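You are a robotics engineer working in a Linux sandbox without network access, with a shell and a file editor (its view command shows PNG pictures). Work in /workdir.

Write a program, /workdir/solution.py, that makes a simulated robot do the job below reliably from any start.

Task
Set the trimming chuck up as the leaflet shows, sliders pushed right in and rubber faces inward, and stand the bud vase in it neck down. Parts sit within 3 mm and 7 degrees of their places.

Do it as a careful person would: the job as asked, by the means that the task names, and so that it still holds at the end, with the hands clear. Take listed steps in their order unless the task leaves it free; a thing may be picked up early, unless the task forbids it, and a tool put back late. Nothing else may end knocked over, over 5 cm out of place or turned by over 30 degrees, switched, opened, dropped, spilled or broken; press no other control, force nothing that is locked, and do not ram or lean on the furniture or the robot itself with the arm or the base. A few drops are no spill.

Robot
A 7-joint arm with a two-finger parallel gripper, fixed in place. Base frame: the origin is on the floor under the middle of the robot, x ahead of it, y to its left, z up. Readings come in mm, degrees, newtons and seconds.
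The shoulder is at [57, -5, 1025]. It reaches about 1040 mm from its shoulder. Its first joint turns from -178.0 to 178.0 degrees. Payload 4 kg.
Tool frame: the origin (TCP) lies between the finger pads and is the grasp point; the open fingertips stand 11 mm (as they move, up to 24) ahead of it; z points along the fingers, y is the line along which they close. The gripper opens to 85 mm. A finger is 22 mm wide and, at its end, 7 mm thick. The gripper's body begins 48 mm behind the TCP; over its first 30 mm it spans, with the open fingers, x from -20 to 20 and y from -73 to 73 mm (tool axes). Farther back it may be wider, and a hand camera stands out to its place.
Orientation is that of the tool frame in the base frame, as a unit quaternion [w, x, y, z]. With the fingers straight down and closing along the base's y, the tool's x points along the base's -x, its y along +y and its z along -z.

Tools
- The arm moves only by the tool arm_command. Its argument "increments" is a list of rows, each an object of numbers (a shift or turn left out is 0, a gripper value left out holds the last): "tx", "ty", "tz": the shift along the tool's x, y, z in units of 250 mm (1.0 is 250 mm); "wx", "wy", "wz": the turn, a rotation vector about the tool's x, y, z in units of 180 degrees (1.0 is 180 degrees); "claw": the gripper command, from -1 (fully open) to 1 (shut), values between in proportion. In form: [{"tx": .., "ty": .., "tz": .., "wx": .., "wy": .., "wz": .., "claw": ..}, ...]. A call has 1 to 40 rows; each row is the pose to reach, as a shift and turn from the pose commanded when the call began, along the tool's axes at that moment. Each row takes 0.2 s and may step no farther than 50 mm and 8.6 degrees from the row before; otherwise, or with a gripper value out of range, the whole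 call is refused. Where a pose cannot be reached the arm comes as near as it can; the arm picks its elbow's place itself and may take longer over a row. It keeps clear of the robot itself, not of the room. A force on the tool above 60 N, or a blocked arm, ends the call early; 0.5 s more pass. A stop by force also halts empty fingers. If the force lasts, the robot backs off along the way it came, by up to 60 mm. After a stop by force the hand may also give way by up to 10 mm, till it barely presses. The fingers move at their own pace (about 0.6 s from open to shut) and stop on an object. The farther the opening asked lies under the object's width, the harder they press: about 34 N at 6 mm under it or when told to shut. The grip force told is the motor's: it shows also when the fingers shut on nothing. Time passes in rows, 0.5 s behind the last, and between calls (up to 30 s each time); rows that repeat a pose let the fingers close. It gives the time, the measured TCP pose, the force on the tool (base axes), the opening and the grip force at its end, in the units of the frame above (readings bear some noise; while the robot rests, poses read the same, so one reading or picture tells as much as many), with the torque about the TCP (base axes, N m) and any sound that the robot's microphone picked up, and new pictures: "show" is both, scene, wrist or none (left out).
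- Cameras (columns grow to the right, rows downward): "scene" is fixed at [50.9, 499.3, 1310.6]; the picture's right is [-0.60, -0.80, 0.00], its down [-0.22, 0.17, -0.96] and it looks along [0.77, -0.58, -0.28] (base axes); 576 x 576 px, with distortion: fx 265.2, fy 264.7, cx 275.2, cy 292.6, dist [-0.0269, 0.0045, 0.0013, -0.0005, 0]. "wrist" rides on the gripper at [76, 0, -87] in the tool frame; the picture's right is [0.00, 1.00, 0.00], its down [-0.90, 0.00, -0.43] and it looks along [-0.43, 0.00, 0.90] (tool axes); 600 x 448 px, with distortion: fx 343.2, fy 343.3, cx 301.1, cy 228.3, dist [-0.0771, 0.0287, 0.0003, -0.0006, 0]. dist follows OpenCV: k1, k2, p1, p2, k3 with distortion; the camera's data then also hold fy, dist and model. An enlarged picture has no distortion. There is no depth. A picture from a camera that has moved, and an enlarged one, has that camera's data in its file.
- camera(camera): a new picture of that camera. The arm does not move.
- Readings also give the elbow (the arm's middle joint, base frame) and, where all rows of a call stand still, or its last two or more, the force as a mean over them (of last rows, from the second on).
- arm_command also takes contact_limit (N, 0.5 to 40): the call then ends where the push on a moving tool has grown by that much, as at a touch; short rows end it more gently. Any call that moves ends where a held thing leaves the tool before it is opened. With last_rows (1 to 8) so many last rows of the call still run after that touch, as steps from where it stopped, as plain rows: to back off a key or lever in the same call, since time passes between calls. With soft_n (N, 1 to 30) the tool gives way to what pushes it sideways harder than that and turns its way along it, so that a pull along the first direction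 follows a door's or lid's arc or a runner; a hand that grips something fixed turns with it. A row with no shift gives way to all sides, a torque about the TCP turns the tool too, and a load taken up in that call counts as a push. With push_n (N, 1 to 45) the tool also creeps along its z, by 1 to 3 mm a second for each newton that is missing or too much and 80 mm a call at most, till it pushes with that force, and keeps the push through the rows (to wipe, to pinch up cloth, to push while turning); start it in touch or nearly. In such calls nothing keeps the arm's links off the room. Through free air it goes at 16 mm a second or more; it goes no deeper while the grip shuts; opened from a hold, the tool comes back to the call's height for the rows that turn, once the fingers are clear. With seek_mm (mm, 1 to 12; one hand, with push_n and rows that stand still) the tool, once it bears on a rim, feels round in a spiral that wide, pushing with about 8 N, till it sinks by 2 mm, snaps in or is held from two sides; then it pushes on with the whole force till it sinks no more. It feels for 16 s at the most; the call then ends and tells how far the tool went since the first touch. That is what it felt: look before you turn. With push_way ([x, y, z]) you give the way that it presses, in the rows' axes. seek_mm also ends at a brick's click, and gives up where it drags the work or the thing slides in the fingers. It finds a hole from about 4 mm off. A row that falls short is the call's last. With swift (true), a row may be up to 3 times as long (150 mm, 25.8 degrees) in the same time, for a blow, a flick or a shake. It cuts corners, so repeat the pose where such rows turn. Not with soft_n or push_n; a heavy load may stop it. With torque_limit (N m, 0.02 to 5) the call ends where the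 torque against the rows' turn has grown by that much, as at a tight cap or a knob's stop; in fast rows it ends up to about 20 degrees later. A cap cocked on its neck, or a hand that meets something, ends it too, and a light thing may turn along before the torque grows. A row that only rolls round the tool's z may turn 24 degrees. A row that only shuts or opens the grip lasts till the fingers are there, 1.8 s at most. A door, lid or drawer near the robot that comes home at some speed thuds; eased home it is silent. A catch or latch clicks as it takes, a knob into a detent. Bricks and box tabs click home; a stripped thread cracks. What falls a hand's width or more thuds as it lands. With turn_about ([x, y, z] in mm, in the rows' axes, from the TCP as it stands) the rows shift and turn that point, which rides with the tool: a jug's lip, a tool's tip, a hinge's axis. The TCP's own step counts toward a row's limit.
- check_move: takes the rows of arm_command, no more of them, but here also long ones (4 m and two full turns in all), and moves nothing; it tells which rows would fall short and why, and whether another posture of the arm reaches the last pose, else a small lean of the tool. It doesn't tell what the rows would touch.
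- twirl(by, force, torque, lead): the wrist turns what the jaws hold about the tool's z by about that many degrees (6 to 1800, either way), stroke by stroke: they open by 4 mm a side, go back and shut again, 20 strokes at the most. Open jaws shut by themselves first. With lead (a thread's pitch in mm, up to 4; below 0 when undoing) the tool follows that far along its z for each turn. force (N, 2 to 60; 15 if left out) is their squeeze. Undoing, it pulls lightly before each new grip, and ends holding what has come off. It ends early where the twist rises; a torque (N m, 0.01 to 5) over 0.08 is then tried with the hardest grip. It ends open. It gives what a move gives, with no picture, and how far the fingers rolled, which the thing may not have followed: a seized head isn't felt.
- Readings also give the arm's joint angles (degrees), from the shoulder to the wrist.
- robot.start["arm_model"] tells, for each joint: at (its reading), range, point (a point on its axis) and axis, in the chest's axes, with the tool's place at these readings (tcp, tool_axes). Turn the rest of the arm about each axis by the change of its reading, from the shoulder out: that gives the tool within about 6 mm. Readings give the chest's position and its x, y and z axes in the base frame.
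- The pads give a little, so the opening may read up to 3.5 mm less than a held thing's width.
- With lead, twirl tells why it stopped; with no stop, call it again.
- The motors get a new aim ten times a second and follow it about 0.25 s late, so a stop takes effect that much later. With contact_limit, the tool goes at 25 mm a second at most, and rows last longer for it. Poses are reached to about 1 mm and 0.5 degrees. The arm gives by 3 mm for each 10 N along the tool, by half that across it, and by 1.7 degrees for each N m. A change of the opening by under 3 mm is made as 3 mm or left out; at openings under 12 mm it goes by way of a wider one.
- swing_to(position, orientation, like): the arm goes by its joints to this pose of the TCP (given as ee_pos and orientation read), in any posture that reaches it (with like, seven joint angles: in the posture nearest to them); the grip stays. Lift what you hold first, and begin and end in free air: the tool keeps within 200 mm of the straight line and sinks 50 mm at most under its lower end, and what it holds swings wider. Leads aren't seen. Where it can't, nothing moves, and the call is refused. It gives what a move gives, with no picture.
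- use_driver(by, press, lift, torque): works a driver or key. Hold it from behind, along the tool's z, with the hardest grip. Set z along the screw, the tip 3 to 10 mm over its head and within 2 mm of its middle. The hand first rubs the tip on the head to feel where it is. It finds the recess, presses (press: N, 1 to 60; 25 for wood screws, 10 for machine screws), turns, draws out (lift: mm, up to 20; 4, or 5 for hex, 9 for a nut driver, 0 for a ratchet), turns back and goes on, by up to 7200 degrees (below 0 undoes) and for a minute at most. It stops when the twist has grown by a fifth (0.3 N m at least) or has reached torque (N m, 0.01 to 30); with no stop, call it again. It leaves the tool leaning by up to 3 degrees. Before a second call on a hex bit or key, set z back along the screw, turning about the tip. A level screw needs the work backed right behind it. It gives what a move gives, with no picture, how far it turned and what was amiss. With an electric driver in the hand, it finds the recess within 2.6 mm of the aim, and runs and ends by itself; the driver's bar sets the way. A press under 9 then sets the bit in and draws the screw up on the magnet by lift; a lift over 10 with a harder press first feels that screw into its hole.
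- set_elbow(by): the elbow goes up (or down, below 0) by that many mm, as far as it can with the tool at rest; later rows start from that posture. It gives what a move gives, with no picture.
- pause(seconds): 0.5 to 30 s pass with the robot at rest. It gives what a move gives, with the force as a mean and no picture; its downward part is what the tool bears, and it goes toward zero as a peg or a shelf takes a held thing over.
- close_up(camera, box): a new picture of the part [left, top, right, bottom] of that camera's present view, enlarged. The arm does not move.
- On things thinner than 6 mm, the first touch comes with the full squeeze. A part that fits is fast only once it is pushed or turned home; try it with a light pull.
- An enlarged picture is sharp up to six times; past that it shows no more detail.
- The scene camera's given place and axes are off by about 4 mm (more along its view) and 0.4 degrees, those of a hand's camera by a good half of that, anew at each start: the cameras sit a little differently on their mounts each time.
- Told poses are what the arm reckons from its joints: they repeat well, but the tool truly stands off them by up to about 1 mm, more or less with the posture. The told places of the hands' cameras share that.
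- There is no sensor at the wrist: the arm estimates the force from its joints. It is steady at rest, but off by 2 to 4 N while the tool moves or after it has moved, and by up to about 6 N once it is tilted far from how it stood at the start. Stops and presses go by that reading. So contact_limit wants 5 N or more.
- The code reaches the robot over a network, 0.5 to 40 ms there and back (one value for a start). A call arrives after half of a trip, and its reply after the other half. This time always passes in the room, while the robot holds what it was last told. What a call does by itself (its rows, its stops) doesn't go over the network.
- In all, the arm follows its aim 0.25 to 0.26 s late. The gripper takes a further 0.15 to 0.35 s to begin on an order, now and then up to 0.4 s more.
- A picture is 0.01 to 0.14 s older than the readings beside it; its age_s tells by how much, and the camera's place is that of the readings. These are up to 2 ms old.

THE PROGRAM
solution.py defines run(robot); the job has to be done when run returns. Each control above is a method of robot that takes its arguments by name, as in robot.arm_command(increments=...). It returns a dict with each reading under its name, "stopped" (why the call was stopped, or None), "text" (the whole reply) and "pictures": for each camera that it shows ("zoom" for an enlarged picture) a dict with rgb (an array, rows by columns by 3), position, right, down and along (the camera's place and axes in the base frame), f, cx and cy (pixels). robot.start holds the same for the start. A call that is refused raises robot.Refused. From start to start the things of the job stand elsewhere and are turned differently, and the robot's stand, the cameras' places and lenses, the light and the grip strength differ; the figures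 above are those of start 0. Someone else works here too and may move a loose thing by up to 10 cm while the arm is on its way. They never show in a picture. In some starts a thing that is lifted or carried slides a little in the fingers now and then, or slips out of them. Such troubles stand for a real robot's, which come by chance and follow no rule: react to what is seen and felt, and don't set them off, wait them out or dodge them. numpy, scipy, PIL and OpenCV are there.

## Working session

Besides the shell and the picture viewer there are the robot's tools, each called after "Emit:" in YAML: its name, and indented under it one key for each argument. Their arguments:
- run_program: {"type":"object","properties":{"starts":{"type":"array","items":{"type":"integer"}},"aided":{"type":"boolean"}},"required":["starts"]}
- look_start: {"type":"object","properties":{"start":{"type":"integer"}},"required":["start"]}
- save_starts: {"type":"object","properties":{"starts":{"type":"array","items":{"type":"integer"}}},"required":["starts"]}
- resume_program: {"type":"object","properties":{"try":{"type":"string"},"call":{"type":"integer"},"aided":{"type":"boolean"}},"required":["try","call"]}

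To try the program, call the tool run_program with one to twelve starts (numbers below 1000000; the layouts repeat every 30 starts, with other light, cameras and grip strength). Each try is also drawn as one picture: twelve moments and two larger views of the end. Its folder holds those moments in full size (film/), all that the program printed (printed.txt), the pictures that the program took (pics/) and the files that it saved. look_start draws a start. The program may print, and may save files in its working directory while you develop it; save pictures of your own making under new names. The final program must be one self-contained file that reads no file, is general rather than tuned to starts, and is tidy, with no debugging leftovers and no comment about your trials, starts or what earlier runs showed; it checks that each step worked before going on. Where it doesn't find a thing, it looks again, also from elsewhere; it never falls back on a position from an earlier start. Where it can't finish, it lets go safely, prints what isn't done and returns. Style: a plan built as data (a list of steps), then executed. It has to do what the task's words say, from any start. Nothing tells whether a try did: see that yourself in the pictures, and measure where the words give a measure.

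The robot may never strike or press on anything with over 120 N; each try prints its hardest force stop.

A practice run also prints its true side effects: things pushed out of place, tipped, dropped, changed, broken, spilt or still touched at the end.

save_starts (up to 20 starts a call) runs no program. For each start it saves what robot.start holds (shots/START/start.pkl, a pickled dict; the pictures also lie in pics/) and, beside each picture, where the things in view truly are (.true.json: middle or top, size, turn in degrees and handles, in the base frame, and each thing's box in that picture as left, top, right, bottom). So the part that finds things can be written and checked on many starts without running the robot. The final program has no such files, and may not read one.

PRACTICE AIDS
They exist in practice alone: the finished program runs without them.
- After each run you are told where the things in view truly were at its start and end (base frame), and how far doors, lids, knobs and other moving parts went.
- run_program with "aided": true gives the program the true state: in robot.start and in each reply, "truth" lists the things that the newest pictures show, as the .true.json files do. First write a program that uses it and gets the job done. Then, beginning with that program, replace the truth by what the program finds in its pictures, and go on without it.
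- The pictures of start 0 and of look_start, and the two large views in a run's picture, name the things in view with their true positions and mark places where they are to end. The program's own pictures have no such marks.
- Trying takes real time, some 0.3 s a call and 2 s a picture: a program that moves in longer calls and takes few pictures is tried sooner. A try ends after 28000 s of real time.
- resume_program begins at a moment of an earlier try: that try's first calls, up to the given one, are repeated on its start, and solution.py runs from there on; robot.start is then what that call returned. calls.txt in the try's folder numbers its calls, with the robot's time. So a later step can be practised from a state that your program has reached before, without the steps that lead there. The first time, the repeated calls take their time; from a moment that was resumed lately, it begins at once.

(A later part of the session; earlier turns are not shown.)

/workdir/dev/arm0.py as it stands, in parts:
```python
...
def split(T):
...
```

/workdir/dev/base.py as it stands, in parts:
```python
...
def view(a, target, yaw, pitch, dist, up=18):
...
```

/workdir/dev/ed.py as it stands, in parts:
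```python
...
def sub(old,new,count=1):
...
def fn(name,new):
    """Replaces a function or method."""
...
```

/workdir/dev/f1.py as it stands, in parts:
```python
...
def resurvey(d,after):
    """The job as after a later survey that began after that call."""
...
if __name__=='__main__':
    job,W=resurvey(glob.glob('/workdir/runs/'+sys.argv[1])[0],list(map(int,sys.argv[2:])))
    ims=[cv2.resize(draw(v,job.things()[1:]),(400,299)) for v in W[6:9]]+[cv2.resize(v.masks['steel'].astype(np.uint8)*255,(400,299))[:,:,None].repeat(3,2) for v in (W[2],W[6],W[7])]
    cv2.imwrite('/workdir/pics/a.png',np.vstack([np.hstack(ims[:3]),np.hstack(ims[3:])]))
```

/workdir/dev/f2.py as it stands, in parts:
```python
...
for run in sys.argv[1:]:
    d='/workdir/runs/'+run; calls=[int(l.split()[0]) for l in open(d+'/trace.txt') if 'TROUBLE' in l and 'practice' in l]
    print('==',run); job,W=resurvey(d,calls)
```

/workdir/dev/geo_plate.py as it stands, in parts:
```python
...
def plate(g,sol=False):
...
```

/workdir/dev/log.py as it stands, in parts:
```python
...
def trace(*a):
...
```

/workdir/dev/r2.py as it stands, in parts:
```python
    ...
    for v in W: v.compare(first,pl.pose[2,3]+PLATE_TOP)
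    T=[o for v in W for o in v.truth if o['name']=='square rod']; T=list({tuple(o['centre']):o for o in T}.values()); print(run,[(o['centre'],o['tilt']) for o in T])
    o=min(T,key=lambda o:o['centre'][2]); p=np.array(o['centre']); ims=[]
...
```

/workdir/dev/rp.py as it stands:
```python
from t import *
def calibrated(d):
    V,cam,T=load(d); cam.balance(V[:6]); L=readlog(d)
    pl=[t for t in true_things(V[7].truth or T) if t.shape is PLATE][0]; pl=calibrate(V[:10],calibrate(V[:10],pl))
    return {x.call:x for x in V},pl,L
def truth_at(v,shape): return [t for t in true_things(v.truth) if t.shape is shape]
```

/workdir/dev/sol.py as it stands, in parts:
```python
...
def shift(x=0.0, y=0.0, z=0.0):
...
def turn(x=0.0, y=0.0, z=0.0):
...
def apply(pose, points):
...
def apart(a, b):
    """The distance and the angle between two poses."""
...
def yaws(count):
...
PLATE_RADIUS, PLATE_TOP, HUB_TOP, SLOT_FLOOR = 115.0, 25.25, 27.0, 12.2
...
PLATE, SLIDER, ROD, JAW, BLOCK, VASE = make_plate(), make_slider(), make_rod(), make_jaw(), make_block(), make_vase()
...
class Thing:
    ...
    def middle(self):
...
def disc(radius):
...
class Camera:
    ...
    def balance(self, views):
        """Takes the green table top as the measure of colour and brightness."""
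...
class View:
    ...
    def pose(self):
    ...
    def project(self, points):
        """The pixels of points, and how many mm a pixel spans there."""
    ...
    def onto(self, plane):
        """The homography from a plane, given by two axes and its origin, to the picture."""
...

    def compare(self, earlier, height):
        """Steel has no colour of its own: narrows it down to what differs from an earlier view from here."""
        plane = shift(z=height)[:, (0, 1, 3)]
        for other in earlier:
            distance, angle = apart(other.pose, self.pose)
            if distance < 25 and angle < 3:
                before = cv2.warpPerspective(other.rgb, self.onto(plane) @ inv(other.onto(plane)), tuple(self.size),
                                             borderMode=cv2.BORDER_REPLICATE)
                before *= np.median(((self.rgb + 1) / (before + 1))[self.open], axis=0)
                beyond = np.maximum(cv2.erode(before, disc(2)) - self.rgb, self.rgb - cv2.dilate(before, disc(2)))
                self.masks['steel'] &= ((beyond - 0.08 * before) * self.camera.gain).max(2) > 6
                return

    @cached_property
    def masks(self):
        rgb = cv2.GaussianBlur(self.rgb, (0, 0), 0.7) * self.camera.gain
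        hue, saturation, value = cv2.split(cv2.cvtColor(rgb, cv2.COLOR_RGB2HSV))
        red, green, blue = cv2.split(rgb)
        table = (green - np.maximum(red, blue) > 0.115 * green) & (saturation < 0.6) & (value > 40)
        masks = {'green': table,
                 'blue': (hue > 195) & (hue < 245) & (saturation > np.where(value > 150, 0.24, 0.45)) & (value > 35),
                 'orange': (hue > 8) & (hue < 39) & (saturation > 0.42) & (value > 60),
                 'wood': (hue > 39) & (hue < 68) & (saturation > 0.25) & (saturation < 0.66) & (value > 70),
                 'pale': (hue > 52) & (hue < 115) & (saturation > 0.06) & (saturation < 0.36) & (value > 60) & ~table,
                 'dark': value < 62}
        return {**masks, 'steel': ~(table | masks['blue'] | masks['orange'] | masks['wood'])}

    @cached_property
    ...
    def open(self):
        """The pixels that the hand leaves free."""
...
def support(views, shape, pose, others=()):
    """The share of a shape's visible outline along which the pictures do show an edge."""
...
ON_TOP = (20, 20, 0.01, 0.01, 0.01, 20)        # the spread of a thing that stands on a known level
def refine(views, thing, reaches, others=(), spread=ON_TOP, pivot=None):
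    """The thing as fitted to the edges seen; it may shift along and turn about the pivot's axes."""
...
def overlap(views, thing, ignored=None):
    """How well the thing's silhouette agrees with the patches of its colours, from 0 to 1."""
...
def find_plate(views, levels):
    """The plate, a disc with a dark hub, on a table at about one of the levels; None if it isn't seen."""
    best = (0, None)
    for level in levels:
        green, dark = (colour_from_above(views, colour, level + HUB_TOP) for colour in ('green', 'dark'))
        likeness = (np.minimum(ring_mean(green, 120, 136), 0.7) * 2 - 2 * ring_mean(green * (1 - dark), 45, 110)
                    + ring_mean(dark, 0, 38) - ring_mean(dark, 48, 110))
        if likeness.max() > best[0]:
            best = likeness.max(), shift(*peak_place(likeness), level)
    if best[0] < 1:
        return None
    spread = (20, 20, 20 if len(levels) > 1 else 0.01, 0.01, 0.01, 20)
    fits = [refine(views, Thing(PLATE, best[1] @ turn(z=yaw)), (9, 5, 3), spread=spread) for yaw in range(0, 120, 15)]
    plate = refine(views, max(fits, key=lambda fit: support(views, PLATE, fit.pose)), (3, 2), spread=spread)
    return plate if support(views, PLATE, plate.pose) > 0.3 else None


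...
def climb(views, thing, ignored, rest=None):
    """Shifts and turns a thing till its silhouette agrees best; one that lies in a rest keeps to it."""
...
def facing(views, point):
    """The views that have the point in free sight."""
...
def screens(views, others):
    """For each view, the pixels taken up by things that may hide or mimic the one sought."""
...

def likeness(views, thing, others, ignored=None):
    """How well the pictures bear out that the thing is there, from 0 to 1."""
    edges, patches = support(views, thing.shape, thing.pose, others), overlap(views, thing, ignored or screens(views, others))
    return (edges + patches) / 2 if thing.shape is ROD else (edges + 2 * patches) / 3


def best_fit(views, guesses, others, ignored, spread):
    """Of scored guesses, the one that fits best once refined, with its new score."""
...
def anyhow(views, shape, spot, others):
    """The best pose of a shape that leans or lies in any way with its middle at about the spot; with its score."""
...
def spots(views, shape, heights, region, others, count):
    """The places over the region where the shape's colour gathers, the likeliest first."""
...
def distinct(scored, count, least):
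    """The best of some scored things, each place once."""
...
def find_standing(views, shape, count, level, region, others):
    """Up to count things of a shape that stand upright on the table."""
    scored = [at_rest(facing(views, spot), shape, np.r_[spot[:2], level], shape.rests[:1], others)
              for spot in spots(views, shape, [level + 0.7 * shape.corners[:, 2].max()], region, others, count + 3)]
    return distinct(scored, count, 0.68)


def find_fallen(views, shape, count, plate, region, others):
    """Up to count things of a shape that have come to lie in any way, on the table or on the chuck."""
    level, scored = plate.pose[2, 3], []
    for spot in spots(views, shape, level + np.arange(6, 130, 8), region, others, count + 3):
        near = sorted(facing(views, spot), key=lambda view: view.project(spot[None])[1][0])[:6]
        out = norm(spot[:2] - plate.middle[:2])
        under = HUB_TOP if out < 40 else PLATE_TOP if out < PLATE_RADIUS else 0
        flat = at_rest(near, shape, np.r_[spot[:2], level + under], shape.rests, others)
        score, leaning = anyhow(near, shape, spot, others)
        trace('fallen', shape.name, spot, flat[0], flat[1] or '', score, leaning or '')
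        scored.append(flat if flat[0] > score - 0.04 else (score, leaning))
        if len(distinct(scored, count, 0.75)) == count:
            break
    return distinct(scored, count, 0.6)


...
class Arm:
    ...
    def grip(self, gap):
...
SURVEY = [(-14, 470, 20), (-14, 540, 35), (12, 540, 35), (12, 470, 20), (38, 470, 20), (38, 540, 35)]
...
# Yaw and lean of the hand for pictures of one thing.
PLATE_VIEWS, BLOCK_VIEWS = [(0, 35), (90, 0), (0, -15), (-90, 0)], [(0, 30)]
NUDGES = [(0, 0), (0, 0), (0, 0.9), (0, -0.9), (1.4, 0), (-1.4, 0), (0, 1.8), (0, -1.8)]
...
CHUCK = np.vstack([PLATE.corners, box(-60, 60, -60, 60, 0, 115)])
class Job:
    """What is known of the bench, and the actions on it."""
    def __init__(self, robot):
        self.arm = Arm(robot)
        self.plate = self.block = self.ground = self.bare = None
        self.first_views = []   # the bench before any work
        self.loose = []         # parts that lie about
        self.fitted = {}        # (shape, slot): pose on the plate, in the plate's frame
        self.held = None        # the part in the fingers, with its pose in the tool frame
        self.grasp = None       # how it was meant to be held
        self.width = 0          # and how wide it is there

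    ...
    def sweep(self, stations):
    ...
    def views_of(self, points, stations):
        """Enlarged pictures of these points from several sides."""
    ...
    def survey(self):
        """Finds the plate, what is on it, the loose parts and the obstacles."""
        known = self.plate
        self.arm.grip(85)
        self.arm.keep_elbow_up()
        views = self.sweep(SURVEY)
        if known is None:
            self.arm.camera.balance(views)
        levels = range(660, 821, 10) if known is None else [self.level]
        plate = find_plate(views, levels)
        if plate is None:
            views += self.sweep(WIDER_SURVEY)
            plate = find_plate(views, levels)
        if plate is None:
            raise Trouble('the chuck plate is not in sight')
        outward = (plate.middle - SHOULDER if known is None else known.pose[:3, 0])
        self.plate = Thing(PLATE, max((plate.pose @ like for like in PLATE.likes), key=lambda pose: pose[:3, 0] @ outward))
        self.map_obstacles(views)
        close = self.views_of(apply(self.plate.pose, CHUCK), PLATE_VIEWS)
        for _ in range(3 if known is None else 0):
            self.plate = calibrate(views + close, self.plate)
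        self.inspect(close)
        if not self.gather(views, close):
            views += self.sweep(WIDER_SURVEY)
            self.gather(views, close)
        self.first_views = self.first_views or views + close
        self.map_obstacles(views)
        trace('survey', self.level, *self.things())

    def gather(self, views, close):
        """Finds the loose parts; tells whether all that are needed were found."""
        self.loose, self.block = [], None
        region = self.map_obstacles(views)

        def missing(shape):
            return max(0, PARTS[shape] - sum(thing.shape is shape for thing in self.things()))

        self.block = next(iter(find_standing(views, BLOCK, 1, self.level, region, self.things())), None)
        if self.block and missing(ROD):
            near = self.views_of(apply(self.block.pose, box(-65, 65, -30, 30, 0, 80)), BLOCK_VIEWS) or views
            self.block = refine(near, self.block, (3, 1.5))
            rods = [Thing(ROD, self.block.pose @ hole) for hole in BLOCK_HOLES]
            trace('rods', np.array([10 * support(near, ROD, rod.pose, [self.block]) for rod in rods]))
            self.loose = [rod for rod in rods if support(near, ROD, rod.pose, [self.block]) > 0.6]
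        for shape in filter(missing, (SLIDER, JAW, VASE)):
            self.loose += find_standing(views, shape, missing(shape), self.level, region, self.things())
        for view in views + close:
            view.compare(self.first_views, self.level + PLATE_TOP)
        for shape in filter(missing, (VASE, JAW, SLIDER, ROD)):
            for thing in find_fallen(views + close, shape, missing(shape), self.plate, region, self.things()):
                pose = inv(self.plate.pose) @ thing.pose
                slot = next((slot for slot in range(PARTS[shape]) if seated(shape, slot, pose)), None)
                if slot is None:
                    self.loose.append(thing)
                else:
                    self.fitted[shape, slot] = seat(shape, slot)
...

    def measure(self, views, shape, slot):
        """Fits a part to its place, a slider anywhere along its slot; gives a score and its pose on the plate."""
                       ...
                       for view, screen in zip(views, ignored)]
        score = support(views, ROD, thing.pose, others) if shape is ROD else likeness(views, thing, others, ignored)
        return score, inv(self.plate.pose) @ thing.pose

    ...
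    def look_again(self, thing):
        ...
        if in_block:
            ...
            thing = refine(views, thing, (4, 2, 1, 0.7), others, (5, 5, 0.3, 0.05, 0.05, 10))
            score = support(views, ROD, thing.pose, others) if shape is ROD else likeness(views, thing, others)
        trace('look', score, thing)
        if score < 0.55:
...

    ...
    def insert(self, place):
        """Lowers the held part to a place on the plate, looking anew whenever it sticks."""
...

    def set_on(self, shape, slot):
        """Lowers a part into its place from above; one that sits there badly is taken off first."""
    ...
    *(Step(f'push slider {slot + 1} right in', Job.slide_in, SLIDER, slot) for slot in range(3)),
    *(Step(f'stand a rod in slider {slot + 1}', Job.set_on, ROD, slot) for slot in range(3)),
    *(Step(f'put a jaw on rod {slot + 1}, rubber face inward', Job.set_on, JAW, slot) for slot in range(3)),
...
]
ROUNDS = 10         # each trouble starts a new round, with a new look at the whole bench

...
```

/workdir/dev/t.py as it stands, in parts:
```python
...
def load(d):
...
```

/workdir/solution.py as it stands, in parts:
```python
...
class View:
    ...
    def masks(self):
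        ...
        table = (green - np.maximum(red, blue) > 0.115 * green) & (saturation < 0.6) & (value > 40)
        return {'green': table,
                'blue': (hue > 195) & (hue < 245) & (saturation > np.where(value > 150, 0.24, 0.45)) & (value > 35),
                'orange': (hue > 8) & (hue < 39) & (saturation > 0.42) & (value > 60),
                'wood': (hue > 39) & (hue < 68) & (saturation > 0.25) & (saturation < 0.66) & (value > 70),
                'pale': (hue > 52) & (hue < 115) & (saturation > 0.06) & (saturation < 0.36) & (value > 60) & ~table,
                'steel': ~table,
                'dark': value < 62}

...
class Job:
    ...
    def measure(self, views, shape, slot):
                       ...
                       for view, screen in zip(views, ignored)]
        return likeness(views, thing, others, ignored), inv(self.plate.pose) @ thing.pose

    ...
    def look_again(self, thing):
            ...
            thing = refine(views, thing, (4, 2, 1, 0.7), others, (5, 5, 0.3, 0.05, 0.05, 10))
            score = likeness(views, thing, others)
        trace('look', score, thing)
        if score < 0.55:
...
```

```bash
cd /workdir; cat > dev/f3.py <<'E'
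from f1 import *
# shows the wide views of a re-survey with the steel mask; f3 run index-of-drop
d='/workdir/runs/'+sys.argv[1]; calls=[int(l.split()[0]) for l in open(d+'/trace.txt') if 'TROUBLE' in l and 'practice' in l]
job,W=resurvey(d,calls[:int(sys.argv[2])])
T=[o for v in W[:12] for o in v.truth or [] if o['name']=='square rod']
print({(tuple(np.round(o['centre'])),o['tilt']) for o in T})
sel=[W[int(k)] for k in sys.argv[3:]]
ims=[np.vstack([cv2.resize(bgr(v),(500,373)),cv2.resize((v.masks['steel']&v.open).astype(np.uint8)*255,(500,373))[:,:,None].repeat(3,2)]) for v in sel]
cv2.imwrite('/workdir/pics/a.png',np.hstack(ims))
E
python3 dev/f3.py 020_start0 1 0 1 3 2>&1 | tail -1
```

```text
{((638.0, -70.0, 775.0), 0), ((585.0, -134.0, 781.0), 0), ((578.0, -99.0, 781.0), 0)}
```

View /workdir/pics/a.png

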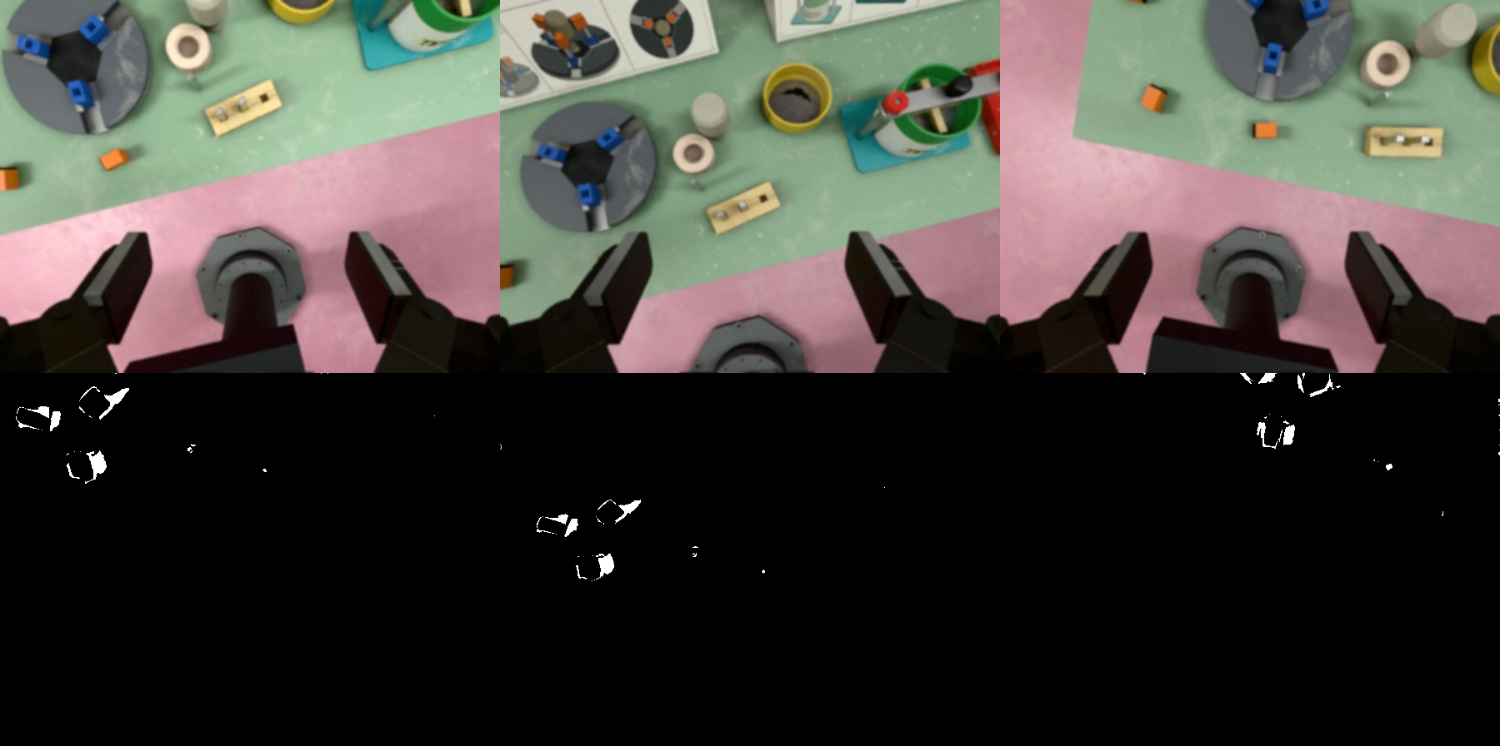

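```bash
cd /workdir; cat > dev/f4.py <<'E'
from f1 import *
d='/workdir/runs/'+sys.argv[1]
V,cam,T=load(d); cam.balance(V[:6])
def surv(a):
    W=[v for v in V if v.call>a]; return W[[v.zoom for v in W].index(False):][:10]
A,B=surv(int(sys.argv[2])),surv(int(sys.argv[3]))
ims=[]
for k in map(int,sys.argv[4:]):
    s,o=B[k],A[k]; plane=shift(z=740+12)[:,(0,1,3)]
    before=cv2.warpPerspective(o.rgb,s.onto(plane)@inv(o.onto(plane)),tuple(s.size),borderMode=cv2.BORDER_REPLICATE)
    before*=np.median(((s.rgb+1)/(before+1))[s.open],axis=0)
    rows=[bgr(s)]
    for r,f,t in ((1,0.04,5),):
        beyond=np.maximum(cv2.erode(before,disc(r))-s.rgb,s.rgb-cv2.dilate(before,disc(r)))
        m=((beyond-f*before)*cam.gain).max(2)
        rows.append(np.clip(np.dstack([m*8,m*8,(m>t)*255]),0,255).astype(np.uint8))
    ims.append(np.vstack([cv2.resize(x,(500,373)) for x in rows])); print(apart(s.pose,o.pose))
cv2.imwrite('/workdir/pics/a.png',np.hstack(ims))
E
python3 dev/f4.py 020_start0 117 179 0 3 6
```

```text
(0.22360679774996625, 0.21905357369118755)
(0.6782329983125469, 0.3319265375367621)
(1.3379088160259751, 0.6086689430166339)
```

View /workdir/pics/a.png

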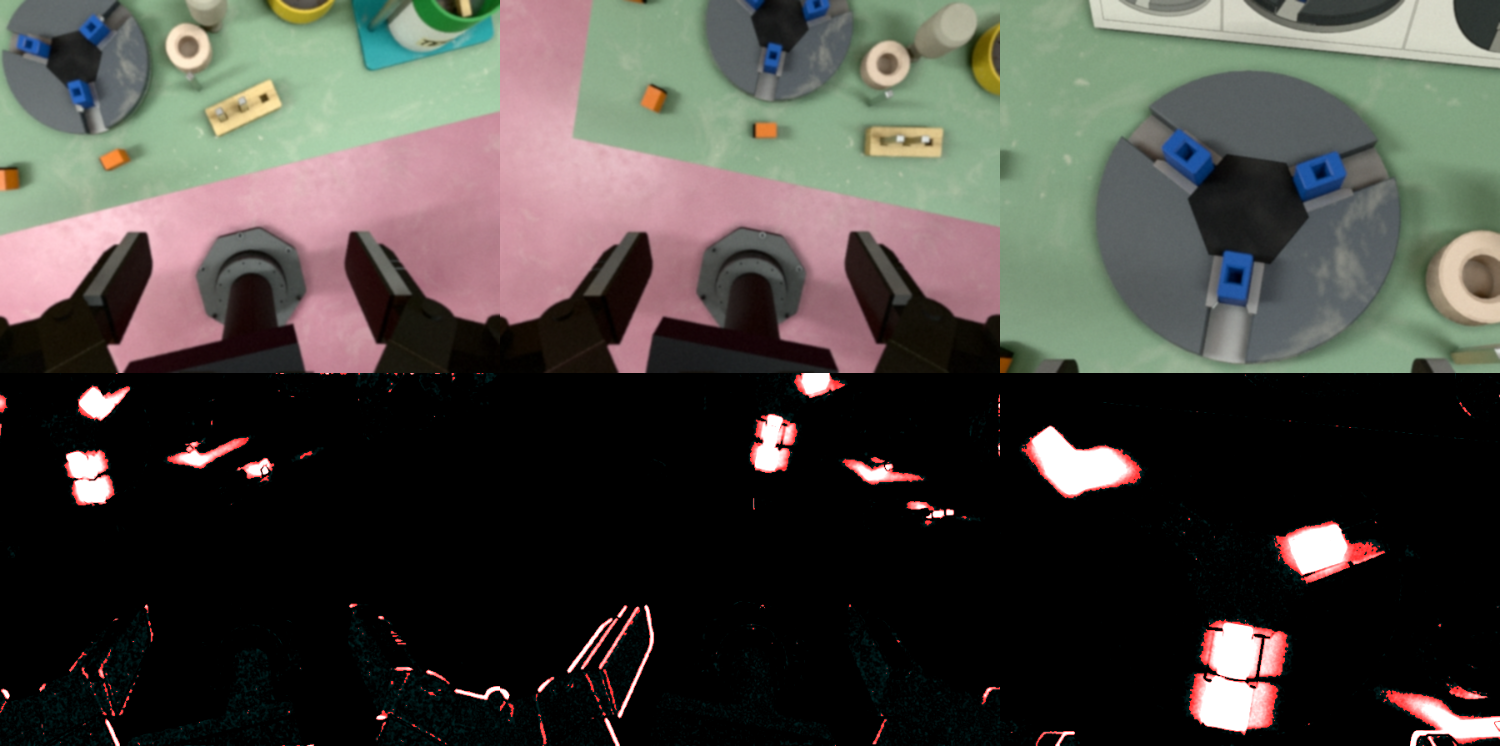

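```bash
cd /workdir/dev; cp -r src src_bak_021; python3 - <<'E'
from ed import *
fn('compare','''
    def compare(self, earlier, height):
        """Steel has no colour of its own: marks what differs from an earlier view from here, if there is one."""
        other = next((view for view in earlier if np.less(apart(view.pose, self.pose), (25, 3)).all()), None)
        if other is not None:
            plane = shift(z=height)[:, (0, 1, 3)]
            before = cv2.warpPerspective(other.rgb, self.onto(plane) @ inv(other.onto(plane)), tuple(self.size),
                                         borderMode=cv2.BORDER_REPLICATE)
            before *= np.median(((self.rgb + 1) / (before + 1))[self.open], axis=0)
            beyond = np.maximum(cv2.erode(before, disc(1)) - self.rgb, self.rgb - cv2.dilate(before, disc(1)))
            changed = ((beyond - 0.08 * before) * self.camera.gain).max(2) > 5
            self.masks['steel'] = changed & ~(self.masks['blue'] | self.masks['orange'])
''')
sub('''        masks = {'green': table,
                 'blue': (hue > 195) & (hue < 245) & (saturation > np.where(value > 150, 0.24, 0.45)) & (value > 35),
                 'orange': (hue > 8) & (hue < 39) & (saturation > 0.42) & (value > 60),
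                 'wood': (hue > 39) & (hue < 68) & (saturation > 0.25) & (saturation < 0.66) & (value > 70),
                 'pale': (hue > 52) & (hue < 115) & (saturation > 0.06) & (saturation < 0.36) & (value > 60) & ~table,
                 'dark': value < 62}
        return {**masks, 'steel': ~(table | masks['blue'] | masks['orange'] | masks['wood'])}
''','''        return {'green': table,
                'blue': (hue > 195) & (hue < 245) & (saturation > np.where(value > 150, 0.24, 0.45)) & (value > 35),
                'orange': (hue > 8) & (hue < 39) & (saturation > 0.42) & (value > 60),
                'wood': (hue > 39) & (hue < 68) & (saturation > 0.25) & (saturation < 0.66) & (value > 70),
                'pale': (hue > 52) & (hue < 115) & (saturation > 0.06) & (saturation < 0.36) & (value > 60) & ~table,
                'dark': value < 62}
''')
fn('likeness','''
def likeness(views, thing, others, ignored=None):
    """How well the pictures bear out that the thing is there, from 0 to 1; a rod is told by its edges alone."""
    edges = support(views, thing.shape, thing.pose, others)
    return edges if thing.shape is ROD else (edges + 2 * overlap(views, thing, ignored or screens(views, others))) / 3
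''')
sub("score = support(views, ROD, thing.pose, others) if shape is ROD else likeness(views, thing, others, ignored)\n        return score, inv(self.plate.pose) @ thing.pose","return likeness(views, thing, others, ignored), inv(self.plate.pose) @ thing.pose")
sub("score = support(views, ROD, thing.pose, others) if shape is ROD else likeness(views, thing, others)\n","score = likeness(views, thing, others)\n")
fn('at_rest','''
def at_rest(views, shape, spot, rest, others):
    """The best pose of a shape that lies flat in this rest, at about the spot; with its score."""
    ignored = screens(views, others)
    things = [Thing(shape, shift(*spot) @ yaw @ rest) for yaw in yaws(1 if shape is VASE and rest is shape.rests[0] else 24)]
    scores = np.array([overlap(views, thing, ignored) for thing in things])
    peaks = np.flatnonzero((scores >= np.roll(scores, 1)) & (scores >= np.roll(scores, -1)) & (scores > 0.1))
    guesses = [climb(views, things[k], ignored, rest) for k in sorted(peaks, key=lambda k: -scores[k])[:4]]
    return best_fit(views, guesses, others, ignored, (20, 20, 5, 0.01, 0.01, 20) if shape is VASE else ON_TOP)
''')
sub("np.r_[spot[:2], level], shape.rests[:1], others)","np.r_[spot[:2], level], shape.rests[0], others)")
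fn('find_fallen','''
def guess_fallen(views, shape, count, plate, region, others):
    """For each of some likely spots, the best first: the ways in which a fallen thing may lie there."""
    views, level, found = [view for view in views if shape.colour in view.masks], plate.pose[2, 3], []
    for spot in spots(views, shape, level + np.arange(6, 130, 8), region, others, count):
        near = sorted(facing(views, spot), key=lambda view: view.project(spot[None])[1][0])[:6]
        out = norm(spot[:2] - plate.middle[:2])
        under = HUB_TOP if out < 40 else PLATE_TOP if out < PLATE_RADIUS else 0
        scored = [at_rest(near, shape, np.r_[spot[:2], level + under], rest, others) for rest in shape.rests]
        scored.append(anyhow(near, shape, spot, others))
        trace('fallen', shape.name, spot, *[x for pair in scored for x in pair if x])
        best = max(score for score, _ in scored)
        found.append((best, [thing for score, thing in scored if score > max(0.3, best - 0.3)]))
    return [things for _, things in sorted(found, key=lambda pair: -pair[0]) if things]


def closest_fit(views, guesses, others):
    """Of guesses at one thing, the one that fits close views best when it may shift and turn freely."""
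    if guesses[0].shape is ROD:
        guesses = [Thing(ROD, rod.pose @ shift(z=along) @ turn(z=roll))
                   for rod, along, roll in product(guesses, (-8, 0, 8), (0, 30, 60))]
    fits = [refine(views, guess, (5, 3, 1.5, 1), others, [20] * 6) for guess in guesses]
    return max(((likeness(views, fit, others), fit) for fit in fits), key=lambda pair: pair[0])
''')
sub('''        for view in views + close:
            view.compare(self.first_views, self.level + PLATE_TOP)
        for shape in filter(missing, (VASE, JAW, SLIDER, ROD)):
            for thing in find_fallen(views + close, shape, missing(shape), self.plate, region, self.things()):
''','''        for view in views + close:
            view.compare(self.earlier, self.level + PLATE_TOP)
        for shape in filter(missing, (VASE, JAW, SLIDER, ROD)):
            for thing in self.find_fallen(views + close, shape, missing(shape), region):
''')
sub('''    def measure(self, views, shape, slot):''','''    def find_fallen(self, views, shape, count, region):
        """Up to count parts that have come to lie in any way, each checked from close by."""
        others, scored = self.things(), []
        for guesses in guess_fallen(views, shape, count + 6, self.plate, region, others):
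            points = np.vstack([apply(guess.pose, shape.corners) for guess in guesses])
            close = self.views_of(np.vstack([points - 10, points + 10]), PART_VIEWS)
            score, thing = closest_fit(close or views, guesses, [o for o in others if norm(o.middle - thing_middle(points)) < 200])
            trace('closer', len(close), score, thing)
            if all(norm(thing.middle - other.middle) > 9 for other in others if other.shape is shape):
                scored.append((score, thing))
            if len(distinct(scored, count, 0.78)) == count:
                break
        return distinct(scored, count, 0.62)

    def measure(self, views, shape, slot):''')
sub("[o for o in others if norm(o.middle - thing_middle(points)) < 200]","others")
sub("        self.first_views = self.first_views or views + close\n","")
sub("        self.first_views = []   # the bench before any work\n","        self.earlier = []       # views of the bench before the first rod is moved\n")
sub("PLATE_VIEWS, BLOCK_VIEWS = [(0, 35), (90, 0), (0, -15), (-90, 0)], [(0, 30)]","PLATE_VIEWS, PART_VIEWS, BLOCK_VIEWS = [(0, 35), (90, 0), (0, -15), (-90, 0)], [(0, 40), (90, 0), (-90, 0)], [(0, 30)]")
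sub('''    def set_on(self, shape, slot):''','''    def stand_rod(self, shape, slot):
        """Stands a rod in its slider; pictures taken beforehand help to find it, should it fall."""
        if not self.earlier:
            self.arm.grip(85)
            self.earlier = self.sweep(SURVEY) + self.views_of(apply(self.plate.pose, CHUCK), PLATE_VIEWS)
        self.set_on(shape, slot)

    def set_on(self, shape, slot):''')
sub("in slider {slot + 1}', Job.set_on, ROD","in slider {slot + 1}', Job.stand_rod, ROD")
sub("ROUNDS = 10 ","ROUNDS = 14 ")
E
cat > tr.py <<'E'
import sys,glob,re
# tr.py run [from call] : compact trace
for d in sorted(glob.glob('/workdir/runs/'+sys.argv[1])):
    print('==',d.split('/')[-1]); a=int(sys.argv[2]) if len(sys.argv)>2 else 0; skip=sys.argv[3].split(',') if len(sys.argv)>3 else []
    for l in open(d+'/trace.txt'):
        w=l.split()
        if int(w[0])>=a and w[1] not in skip:
            l=re.sub(r'(\w)\w*-true\[(\S+) (\S+) (\S+)\]',lambda m:'%s%.1f'%(m[1],sum(float(x)**2 for x in m.groups()[1:])**.5),l).replace(' t0/0','')
            print(l.rstrip()[:200])
E
python3 build.py rod:1:0.3 rod:3:0.7; python3 -c "import sys; sys.path.insert(0,'/workdir'); import solution"
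```

```text
1656 lines
```

Emit:
run_program:
  starts: [0,16,19,22]
  aided: true

```text
start 0: the program ran to its end; ended at 940 s after 564 calls; force stops 0; side effects: none; picture: runs/021_start0/film.png
truly, at the start (base frame, mm): chuck plate middle [720.0, 105.0, 753.0], turned -90.0 degrees; chuck slider middle [649.0, 336.0, 758.0], turned 144.0 degrees; square rod middle [578.0, -98.0, 781.0], turned -80.0 degrees; chuck jaw middle [571.0, 279.0, 754.0], turned 166.0 degrees; chuck slider middle [627.0, 279.0, 758.0], turned -1.0 degrees; square rod middle [585.0, -134.0, 781.0], turned -80.0 degrees; chuck jaw middle [727.0, 342.0, 754.0], turned 91.0 degrees; chuck slider middle [800.0, 269.0, 758.0], turned 52.0 degrees; square rod middle [591.0, -169.0, 781.0], turned -80.0 degrees; chuck jaw middle [556.0, 94.0, 754.0], turned -78.0 degrees; upturned bud vase middle [731.0, -120.0, 793.0], turned -54.0 degrees; red thumb nut middle [660.0, -365.0, 876.0], turned -90.0 degrees; rod block middle [585.0, -134.0, 752.0], turned -80.0 degrees; brush bridge middle [660.0, -450.0, 853.0], turned -90.0 degrees; new screen middle [660.0, -450.0, 827.0], turned -90.0 degrees; red thumb nut middle [660.0, -535.0, 876.0], turned -90.0 degrees
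truly, at the end (base frame, mm): chuck plate middle [720.0, 105.0, 753.0], turned -90.0 degrees; chuck slider middle [749.0, 154.0, 770.0], turned -120.0 degrees; square rod middle [664.0, 105.0, 803.0], turned 0.0 degrees; chuck jaw middle [571.0, 279.0, 754.0], turned 166.0 degrees; chuck slider middle [664.0, 105.0, 770.0], turned 0.0 degrees; square rod middle [749.0, 153.0, 803.0], turned -30.0 degrees; chuck jaw middle [727.0, 342.0, 754.0], turned 91.0 degrees; chuck slider middle [748.0, 56.0, 770.0], turned -61.0 degrees; square rod middle [700.0, -119.0, 745.0], turned 50.0 degrees; chuck jaw middle [556.0, 94.0, 754.0], turned -78.0 degrees; upturned bud vase middle [732.0, -118.0, 793.0], turned -54.0 degrees; rod block middle [584.0, -134.0, 752.0], turned -80.0 degrees; red thumb nut middle [660.0, -365.0, 876.0], turned -90.0 degrees; bisque collar middle [704.0, -72.0, 755.0], turned -79.0 degrees; torn screen middle [750.0, -270.0, 760.0], turned -90.0 degrees; brush bridge middle [660.0, -450.0, 853.0], turned -90.0 degrees
Trouble: practice drop of a rod.
Trouble: practice drop of a rod.
Trouble: no rod can be reached.
Trouble: no rod can be reached.
Trouble: no rod can be reached.
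Trouble: the fingers missed the rod.
Trouble: stopped in row 2: the held thing left the tool; the commanded pose is now the measured one.
Trouble: no rod can be reached.
Trouble: no rod can be reached.
Trouble: no rod can be reached.
Trouble: no rod can be reached.
Trouble: no rod can be reached.
Trouble: no rod can be reached.
Trouble: no rod can be reached.
Not done: stand a rod in slider 3; put a jaw on rod 1, rubber face inward; put a jaw on rod 2, rubber face inward; put a jaw on rod 3, rubber face inward; stand the vase neck down between the jaws

start 16: the program ran to its end; ended at 611 s after 403 calls; force stops 0; side effects: none; picture: runs/021_start16/film.png
truly, at the start (base frame, mm): chuck plate middle [720.0, 205.0, 753.0], turned -90.0 degrees; chuck slider middle [532.0, 299.0, 758.0], turned -63.0 degrees; square rod middle [550.0, 101.0, 781.0], turned -80.0 degrees; chuck jaw middle [557.0, 227.0, 754.0], turned 148.0 degrees; chuck slider middle [598.0, 394.0, 758.0], turned 13.0 degrees; square rod middle [556.0, 66.0, 781.0], turned -80.0 degrees; chuck jaw middle [548.0, 171.0, 754.0], turned -140.0 degrees; chuck slider middle [819.0, 363.0, 758.0], turned -21.0 degrees; square rod middle [563.0, 30.0, 781.0], turned -80.0 degrees; chuck jaw middle [799.0, 424.0, 754.0], turned -82.0 degrees; upturned bud vase middle [779.0, -52.0, 793.0], turned -142.0 degrees; rod block middle [556.0, 66.0, 752.0], turned -80.0 degrees; bisque collar middle [745.0, 10.0, 755.0], turned -90.0 degrees; red thumb nut middle [660.0, -265.0, 876.0], turned -90.0 degrees; torn screen middle [750.0, -170.0, 760.0], turned -90.0 degrees
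truly, at the end (base frame, mm): chuck plate middle [720.0, 205.0, 753.0], turned -90.0 degrees; chuck slider middle [663.0, 205.0, 770.0], turned 179.0 degrees; square rod middle [748.0, 253.0, 803.0], turned -120.0 degrees; chuck jaw middle [673.0, 205.0, 836.0], turned 179.0 degrees; chuck slider middle [748.0, 254.0, 770.0], turned 60.0 degrees; chuck jaw middle [744.0, 246.0, 836.0], turned 60.0 degrees; chuck slider middle [749.0, 157.0, 770.0], turned -60.0 degrees; square rod middle [663.0, 205.0, 803.0], turned -1.0 degrees; chuck jaw middle [745.0, 164.0, 836.0], turned -60.0 degrees; upturned bud vase middle [720.0, 205.0, 820.0], turned 175.0 degrees; leaflet middle [966.0, 213.0, 873.0], turned -91.0 degrees; bisque collar middle [745.0, 10.0, 755.0], turned -90.0 degrees; rod block middle [555.0, 65.0, 752.0], turned -81.0 degrees
Trouble: the slider is not where it was seen.
Trouble: practice drop of a rod.
Trouble: practice drop of a rod.
Trouble: no rod can be reached.
Done: the chuck is set up and the vase stands in it.

start 19: the program ran to its end; ended at 1253 s after 670 calls; force stops 0; side effects: none; picture: runs/021_start19/film.png
truly, at the start (base frame, mm): chuck plate middle [558.0, 3.0, 753.0], turned -88.0 degrees; chuck slider middle [394.0, 55.0, 758.0], turned -162.0 degrees; square rod middle [440.0, -172.0, 781.0], turned -112.0 degrees; chuck jaw middle [386.0, 233.0, 754.0], turned 150.0 degrees; chuck slider middle [634.0, 185.0, 758.0], turned -90.0 degrees; square rod middle [426.0, -206.0, 781.0], turned -112.0 degrees; chuck jaw middle [460.0, 237.0, 754.0], turned 99.0 degrees; chuck slider middle [535.0, 177.0, 758.0], turned 16.0 degrees; square rod middle [412.0, -239.0, 781.0], turned -112.0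 degrees; chuck jaw middle [629.0, 251.0, 754.0], turned -112.0 degrees; upturned bud vase middle [565.0, -212.0, 793.0], turned -118.0 degrees
truly, at the end (base frame, mm): chuck plate middle [558.0, 3.0, 753.0], turned -88.0 degrees; chuck slider middle [502.0, 1.0, 770.0], turned -178.0 degrees; square rod middle [584.0, 53.0, 803.0], turned -29.0 degrees; chuck jaw middle [386.0, 233.0, 754.0], turned 150.0 degrees; chuck slider middle [584.0, 53.0, 770.0], turned -119.0 degrees; square rod middle [588.0, -45.0, 803.0], turned -58.0 degrees; chuck jaw middle [460.0, 237.0, 754.0], turned 99.0 degrees; chuck slider middle [588.0, -45.0, 770.0], turned -58.0 degrees; square rod middle [546.0, 198.0, 745.0], turned 0.0 degrees; chuck jaw middle [629.0, 251.0, 754.0], turned -112.0 degrees; upturned bud vase middle [509.0, -316.0, 768.0], turned -28.0 degrees; leaflet middle [827.0, 32.0, 873.0], turned -92.0 degrees; bisque collar middle [528.0, -171.0, 755.0], turned -90.0 degrees
Trouble: practice drop of a rod.
Trouble: practice drop of a rod.
Trouble: the fingers missed the rod.
Trouble: stopped in row 2: the held thing left the tool; the commanded pose is now the measured one.
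Trouble: the fingers missed the rod.
Trouble: the fingers missed the rod.
Trouble: stopped in row 2: the held thing left the tool; the commanded pose is now the measured one.
Trouble: a pose is out of reach.
Trouble: a pose is out of reach.
Trouble: a pose is out of reach.
Trouble: a pose is out of reach.
Trouble: a pose is out of reach.
Trouble: a pose is out of reach.
Trouble: a pose is out of reach.
The hand could not be freed: a pose is out of reach.
Not done: stand a rod in slider 3; put a jaw on rod 1, rubber face inward; put a jaw on rod 2, rubber face inward; put a jaw on rod 3, rubber face inward; stand the vase neck down between the jaws

start 22: the program ran to its end; ended at 1496 s after 834 calls; force stops 0; side effects: none; picture: runs/021_start22/film.png
truly, at the start (base frame, mm): chuck plate middle [596.0, 154.0, 753.0], turned -87.0 degrees; chuck slider middle [444.0, 337.0, 758.0], turned -19.0 degrees; square rod middle [452.0, -24.0, 781.0], turned -79.0 degrees; chuck jaw middle [674.0, 401.0, 754.0], turned 11.0 degrees; chuck slider middle [538.0, 322.0, 758.0], turned -17.0 degrees; square rod middle [459.0, -59.0, 781.0], turned -79.0 degrees; chuck jaw middle [550.0, 415.0, 754.0], turned -72.0 degrees; chuck slider middle [685.0, 310.0, 758.0], turned -21.0 degrees; square rod middle [466.0, -94.0, 781.0], turned -79.0 degrees; chuck jaw middle [729.0, 375.0, 754.0], turned -67.0 degrees; upturned bud vase middle [559.0, -96.0, 793.0], turned 115.0 degrees
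truly, at the end (base frame, mm): chuck plate middle [596.0, 154.0, 753.0], turned -87.0 degrees; chuck slider middle [540.0, 152.0, 770.0], turned 3.0 degrees; square rod middle [540.0, 152.0, 803.0], turned 3.0 degrees; chuck jaw middle [622.0, 114.0, 836.0], turned -57.0 degrees; chuck slider middle [623.0, 204.0, 770.0], turned 62.0 degrees; chuck jaw middle [619.0, 196.0, 836.0], turned 63.0 degrees; chuck slider middle [627.0, 107.0, 770.0], turned -57.0 degrees; square rod middle [626.0, 107.0, 803.0], turned -57.0 degrees; chuck jaw middle [549.0, 153.0, 836.0], turned -177.0 degrees; upturned bud vase middle [597.0, 155.0, 820.0], turned 119.0 degrees; bisque collar middle [645.0, -40.0, 755.0], turned -90.0 degrees; leaflet middle [880.0, 139.0, 873.0], turned -90.0 degrees; rod block middle [459.0, -59.0, 752.0], turned -79.0 degrees
Trouble: practice drop of a rod.
Trouble: practice drop of a rod.
Trouble: no loose rod is in sight.
Trouble: no rod can be reached.
Trouble: a pose is out of reach.
Trouble: no rod can be reached.
Trouble: no rod can be reached.
Trouble: a pose is out of reach.
Trouble: no rod can be reached.
Trouble: no rod can be reached.
Trouble: stopped in row 15: the held thing left the tool; the commanded pose is now the measured one.
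Done: the chuck is set up and the vase stands in it.
```

```bash
cd /workdir/dev; python3 tr.py 021_start0 150 inspect,plate,ref,hold,lowered,confirm,rods,survey,fallen | head -70;  python3 tr.py 021_start19 150 inspect,plate,ref,hold,lowered,confirm,rods,survey,fallen | head -70
```

```text
== 021_start0
152 gripped 10.00 [-0.1 -0.3 0.3]
162 STEP stand a rod in slider 2
162 choose [578.7 -98.7 781.5] cost 0.00 0.00 width 10 lean 0.00 None
165 look 0.96 r0.8
168 gripped 10.00 [-0.1 0.6 0.3]
173 TROUBLE practice drop of a rod
203 closer 3 1.00 r70.4 t89/90
209 closer 3 1.00 r77.0 t90/90
215 closer 3 0.73 r1.7 t90/90
221 closer 3 0.88 r1.8
221 STEP stand a rod in slider 2
222 choose [641.2 48.7 801.5] cost 0.00 0.00 width 10 lean 0.00 None
225 look 0.98 r1.2
228 gripped 10.00 [-0.3 0.4 -0.2]
243 STEP stand a rod in slider 3
244 TROUBLE no rod can be reached
275 closer 3 1.00 r72.7 t89/90
275 STEP stand a rod in slider 3
275 TROUBLE no rod can be reached
306 closer 3 1.00 r72.5 t89/90
306 STEP stand a rod in slider 3
306 TROUBLE no rod can be reached
337 closer 3 0.87 r1.7 t90/90
337 STEP stand a rod in slider 3
337 way out 4.82 70 1.88
340 look 0.97 r1.9 t90/90
343 gripped 0.00 [0.8 -0.1 5.5]
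343 TROUBLE the fingers missed the rod
344 TROUBLE stopped in row 2: the held thing left the tool; the commanded pose is now the measured one
375 closer 3 1.00 r99.3 t90/90
375 STEP stand a rod in slider 3
375 TROUBLE no rod can be reached
406 closer 3 1.00 r99.7 t90/90
406 STEP stand a rod in slider 3
406 TROUBLE no rod can be reached
437 closer 3 1.00 r99.8 t90/90
437 STEP stand a rod in slider 3
437 TROUBLE no rod can be reached
468 closer 3 1.00 r99.6 t90/90
468 STEP stand a rod in slider 3
468 TROUBLE no rod can be reached
499 closer 3 1.00 r99.6 t90/90
499 STEP stand a rod in slider 3
499 TROUBLE no rod can be reached
530 closer 3 1.00 r100.9 t84/90
530 STEP stand a rod in slider 3
530 TROUBLE no rod can be reached
561 closer 3 1.00 r99.5 t89/90
561 STEP stand a rod in slider 3
562 TROUBLE no rod can be reached
== 021_start19
150 look 0.95 r1.4
153 gripped 9.90 [-0.0 0.1 0.1]
163 STEP stand a rod in slider 2
163 choose [439.2 -171.7 780.3] cost 0.00 0.00 width 10 lean 0.00 None
166 look 0.97 r0.9
169 gripped 9.90 [0.2 -0.2 0.2]
174 TROUBLE practice drop of a rod
204 closer 3 0.91 r1.8 t89/90
210 closer 3 0.15 r462.0 t48/0
216 closer 3 0.56 r63.5 t1/90
222 closer 3 0.66 r54.4 t72/90
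228 closer 3 0.40 r40.9 t48/0
228 STEP stand a rod in slider 2
229 choose [482.8 -212.6 743.4] cost 2.16 4.14 width 10 lean 75.00 [452.5 -355.0 775.1]
232 look 0.83 r2.6 t89/90
235 gripped 0.00 [-1.0 -0.1 3.7]
235 TROUBLE the fingers missed the rod
236 TROUBLE stopped in row 2: the held thing left the tool; the commanded pose is now the measured one
267 closer 3 0.91 v0.8 t90/90
273 closer 3 0.00 r53.5 t88/90
279 closer 3 0.94 r1.6 t89/90
285 closer 3 0.42 r158.8 t47/90
291 closer 3 0.51 r61.7 t6/90
297 closer 3 0.28 r63.1 t29/0
319 closer 3 0.93 v1.1 t90/90
325 closer 3 0.24 r59.6 t77/90
331 closer 3 0.92 r1.8 t89/90
337 closer 3 0.44 r158.6 t45/90
343 closer 3 0.53 r60.7 t4/90
349 closer 3 0.30 r55.4 t22/0
349 STEP stand a rod in slider 2
350 choose [481.4 -212.2 745.7] cost 2.86 5.95 width 10 lean 90.00 [545.0 197.5 745.0]
353 look 0.87 r1.0 t89/90
356 gripped 0.00 [-0.0 -0.3 1.7]
356 TROUBLE the fingers missed the rod
387 closer 3 0.92 v0.9 t90/90
393 closer 3 0.92 r1.4 t90/90
399 closer 3 0.91 r0.3
399 STEP stand a rod in slider 2
400 choose [536.9 -21.8 801.8] cost 0.00 0.00 width 10 lean 0.00 None
403 look 0.99 r0.5
406 gripped 9.90 [-0.1 -0.0 0.1]
416 STEP stand a rod in slider 3
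417 choose [481.0 -212.0 744.7] cost 2.95 3.77 width 10 lean 90.00 None
420 look 0.83 r1.1 t90/90
423 gripped 0.00 [-1.0 -0.0 2.3]
423 TROUBLE the fingers missed the rod
424 TROUBLE stopped in row 2: the held thing left the tool; the commanded pose is now the measured one
455 closer 3 0.93 v1.3 t90/90
461 closer 3 0.89 r1.9 t89/90
461 STEP stand a rod in slider 3
462 choose [481.9 -211.9 743.8] cost 2.99 3.77 width 10 lean 90.00 None
465 look 0.83 r2.3 t89/90
468 gripped 9.90 [-0.2 -0.2 0.3]
471 TROUBLE a pose is out of reach
506 closer 3 0.92 v0.8 t90/90
512 closer 3 0.89 r0.8 t89/90
512 STEP stand a rod in slider 3
513 choose [544.9 194.5 744.4] cost 1.44 2.38 width 10 lean 75.00 None
516 look 0.96 r0.8 t89/90
519 gripped 9.90 [0.3 -1.7 0.4]
522 TROUBLE a pose is out of reach
557 closer 3 0.92 v0.9 t90/90
563 closer 3 0.99 r1.0 t90/90
563 STEP stand a rod in slider 3
564 choose [646.2 -173.0 744.9] cost 1.44 2.87 width 10 lean 75.00 None
567 look 0.84 r0.8 t90/90
570 gripped 9.90 [0.4 0.1 0.2]
573 TROUBLE a pose is out of reach
```

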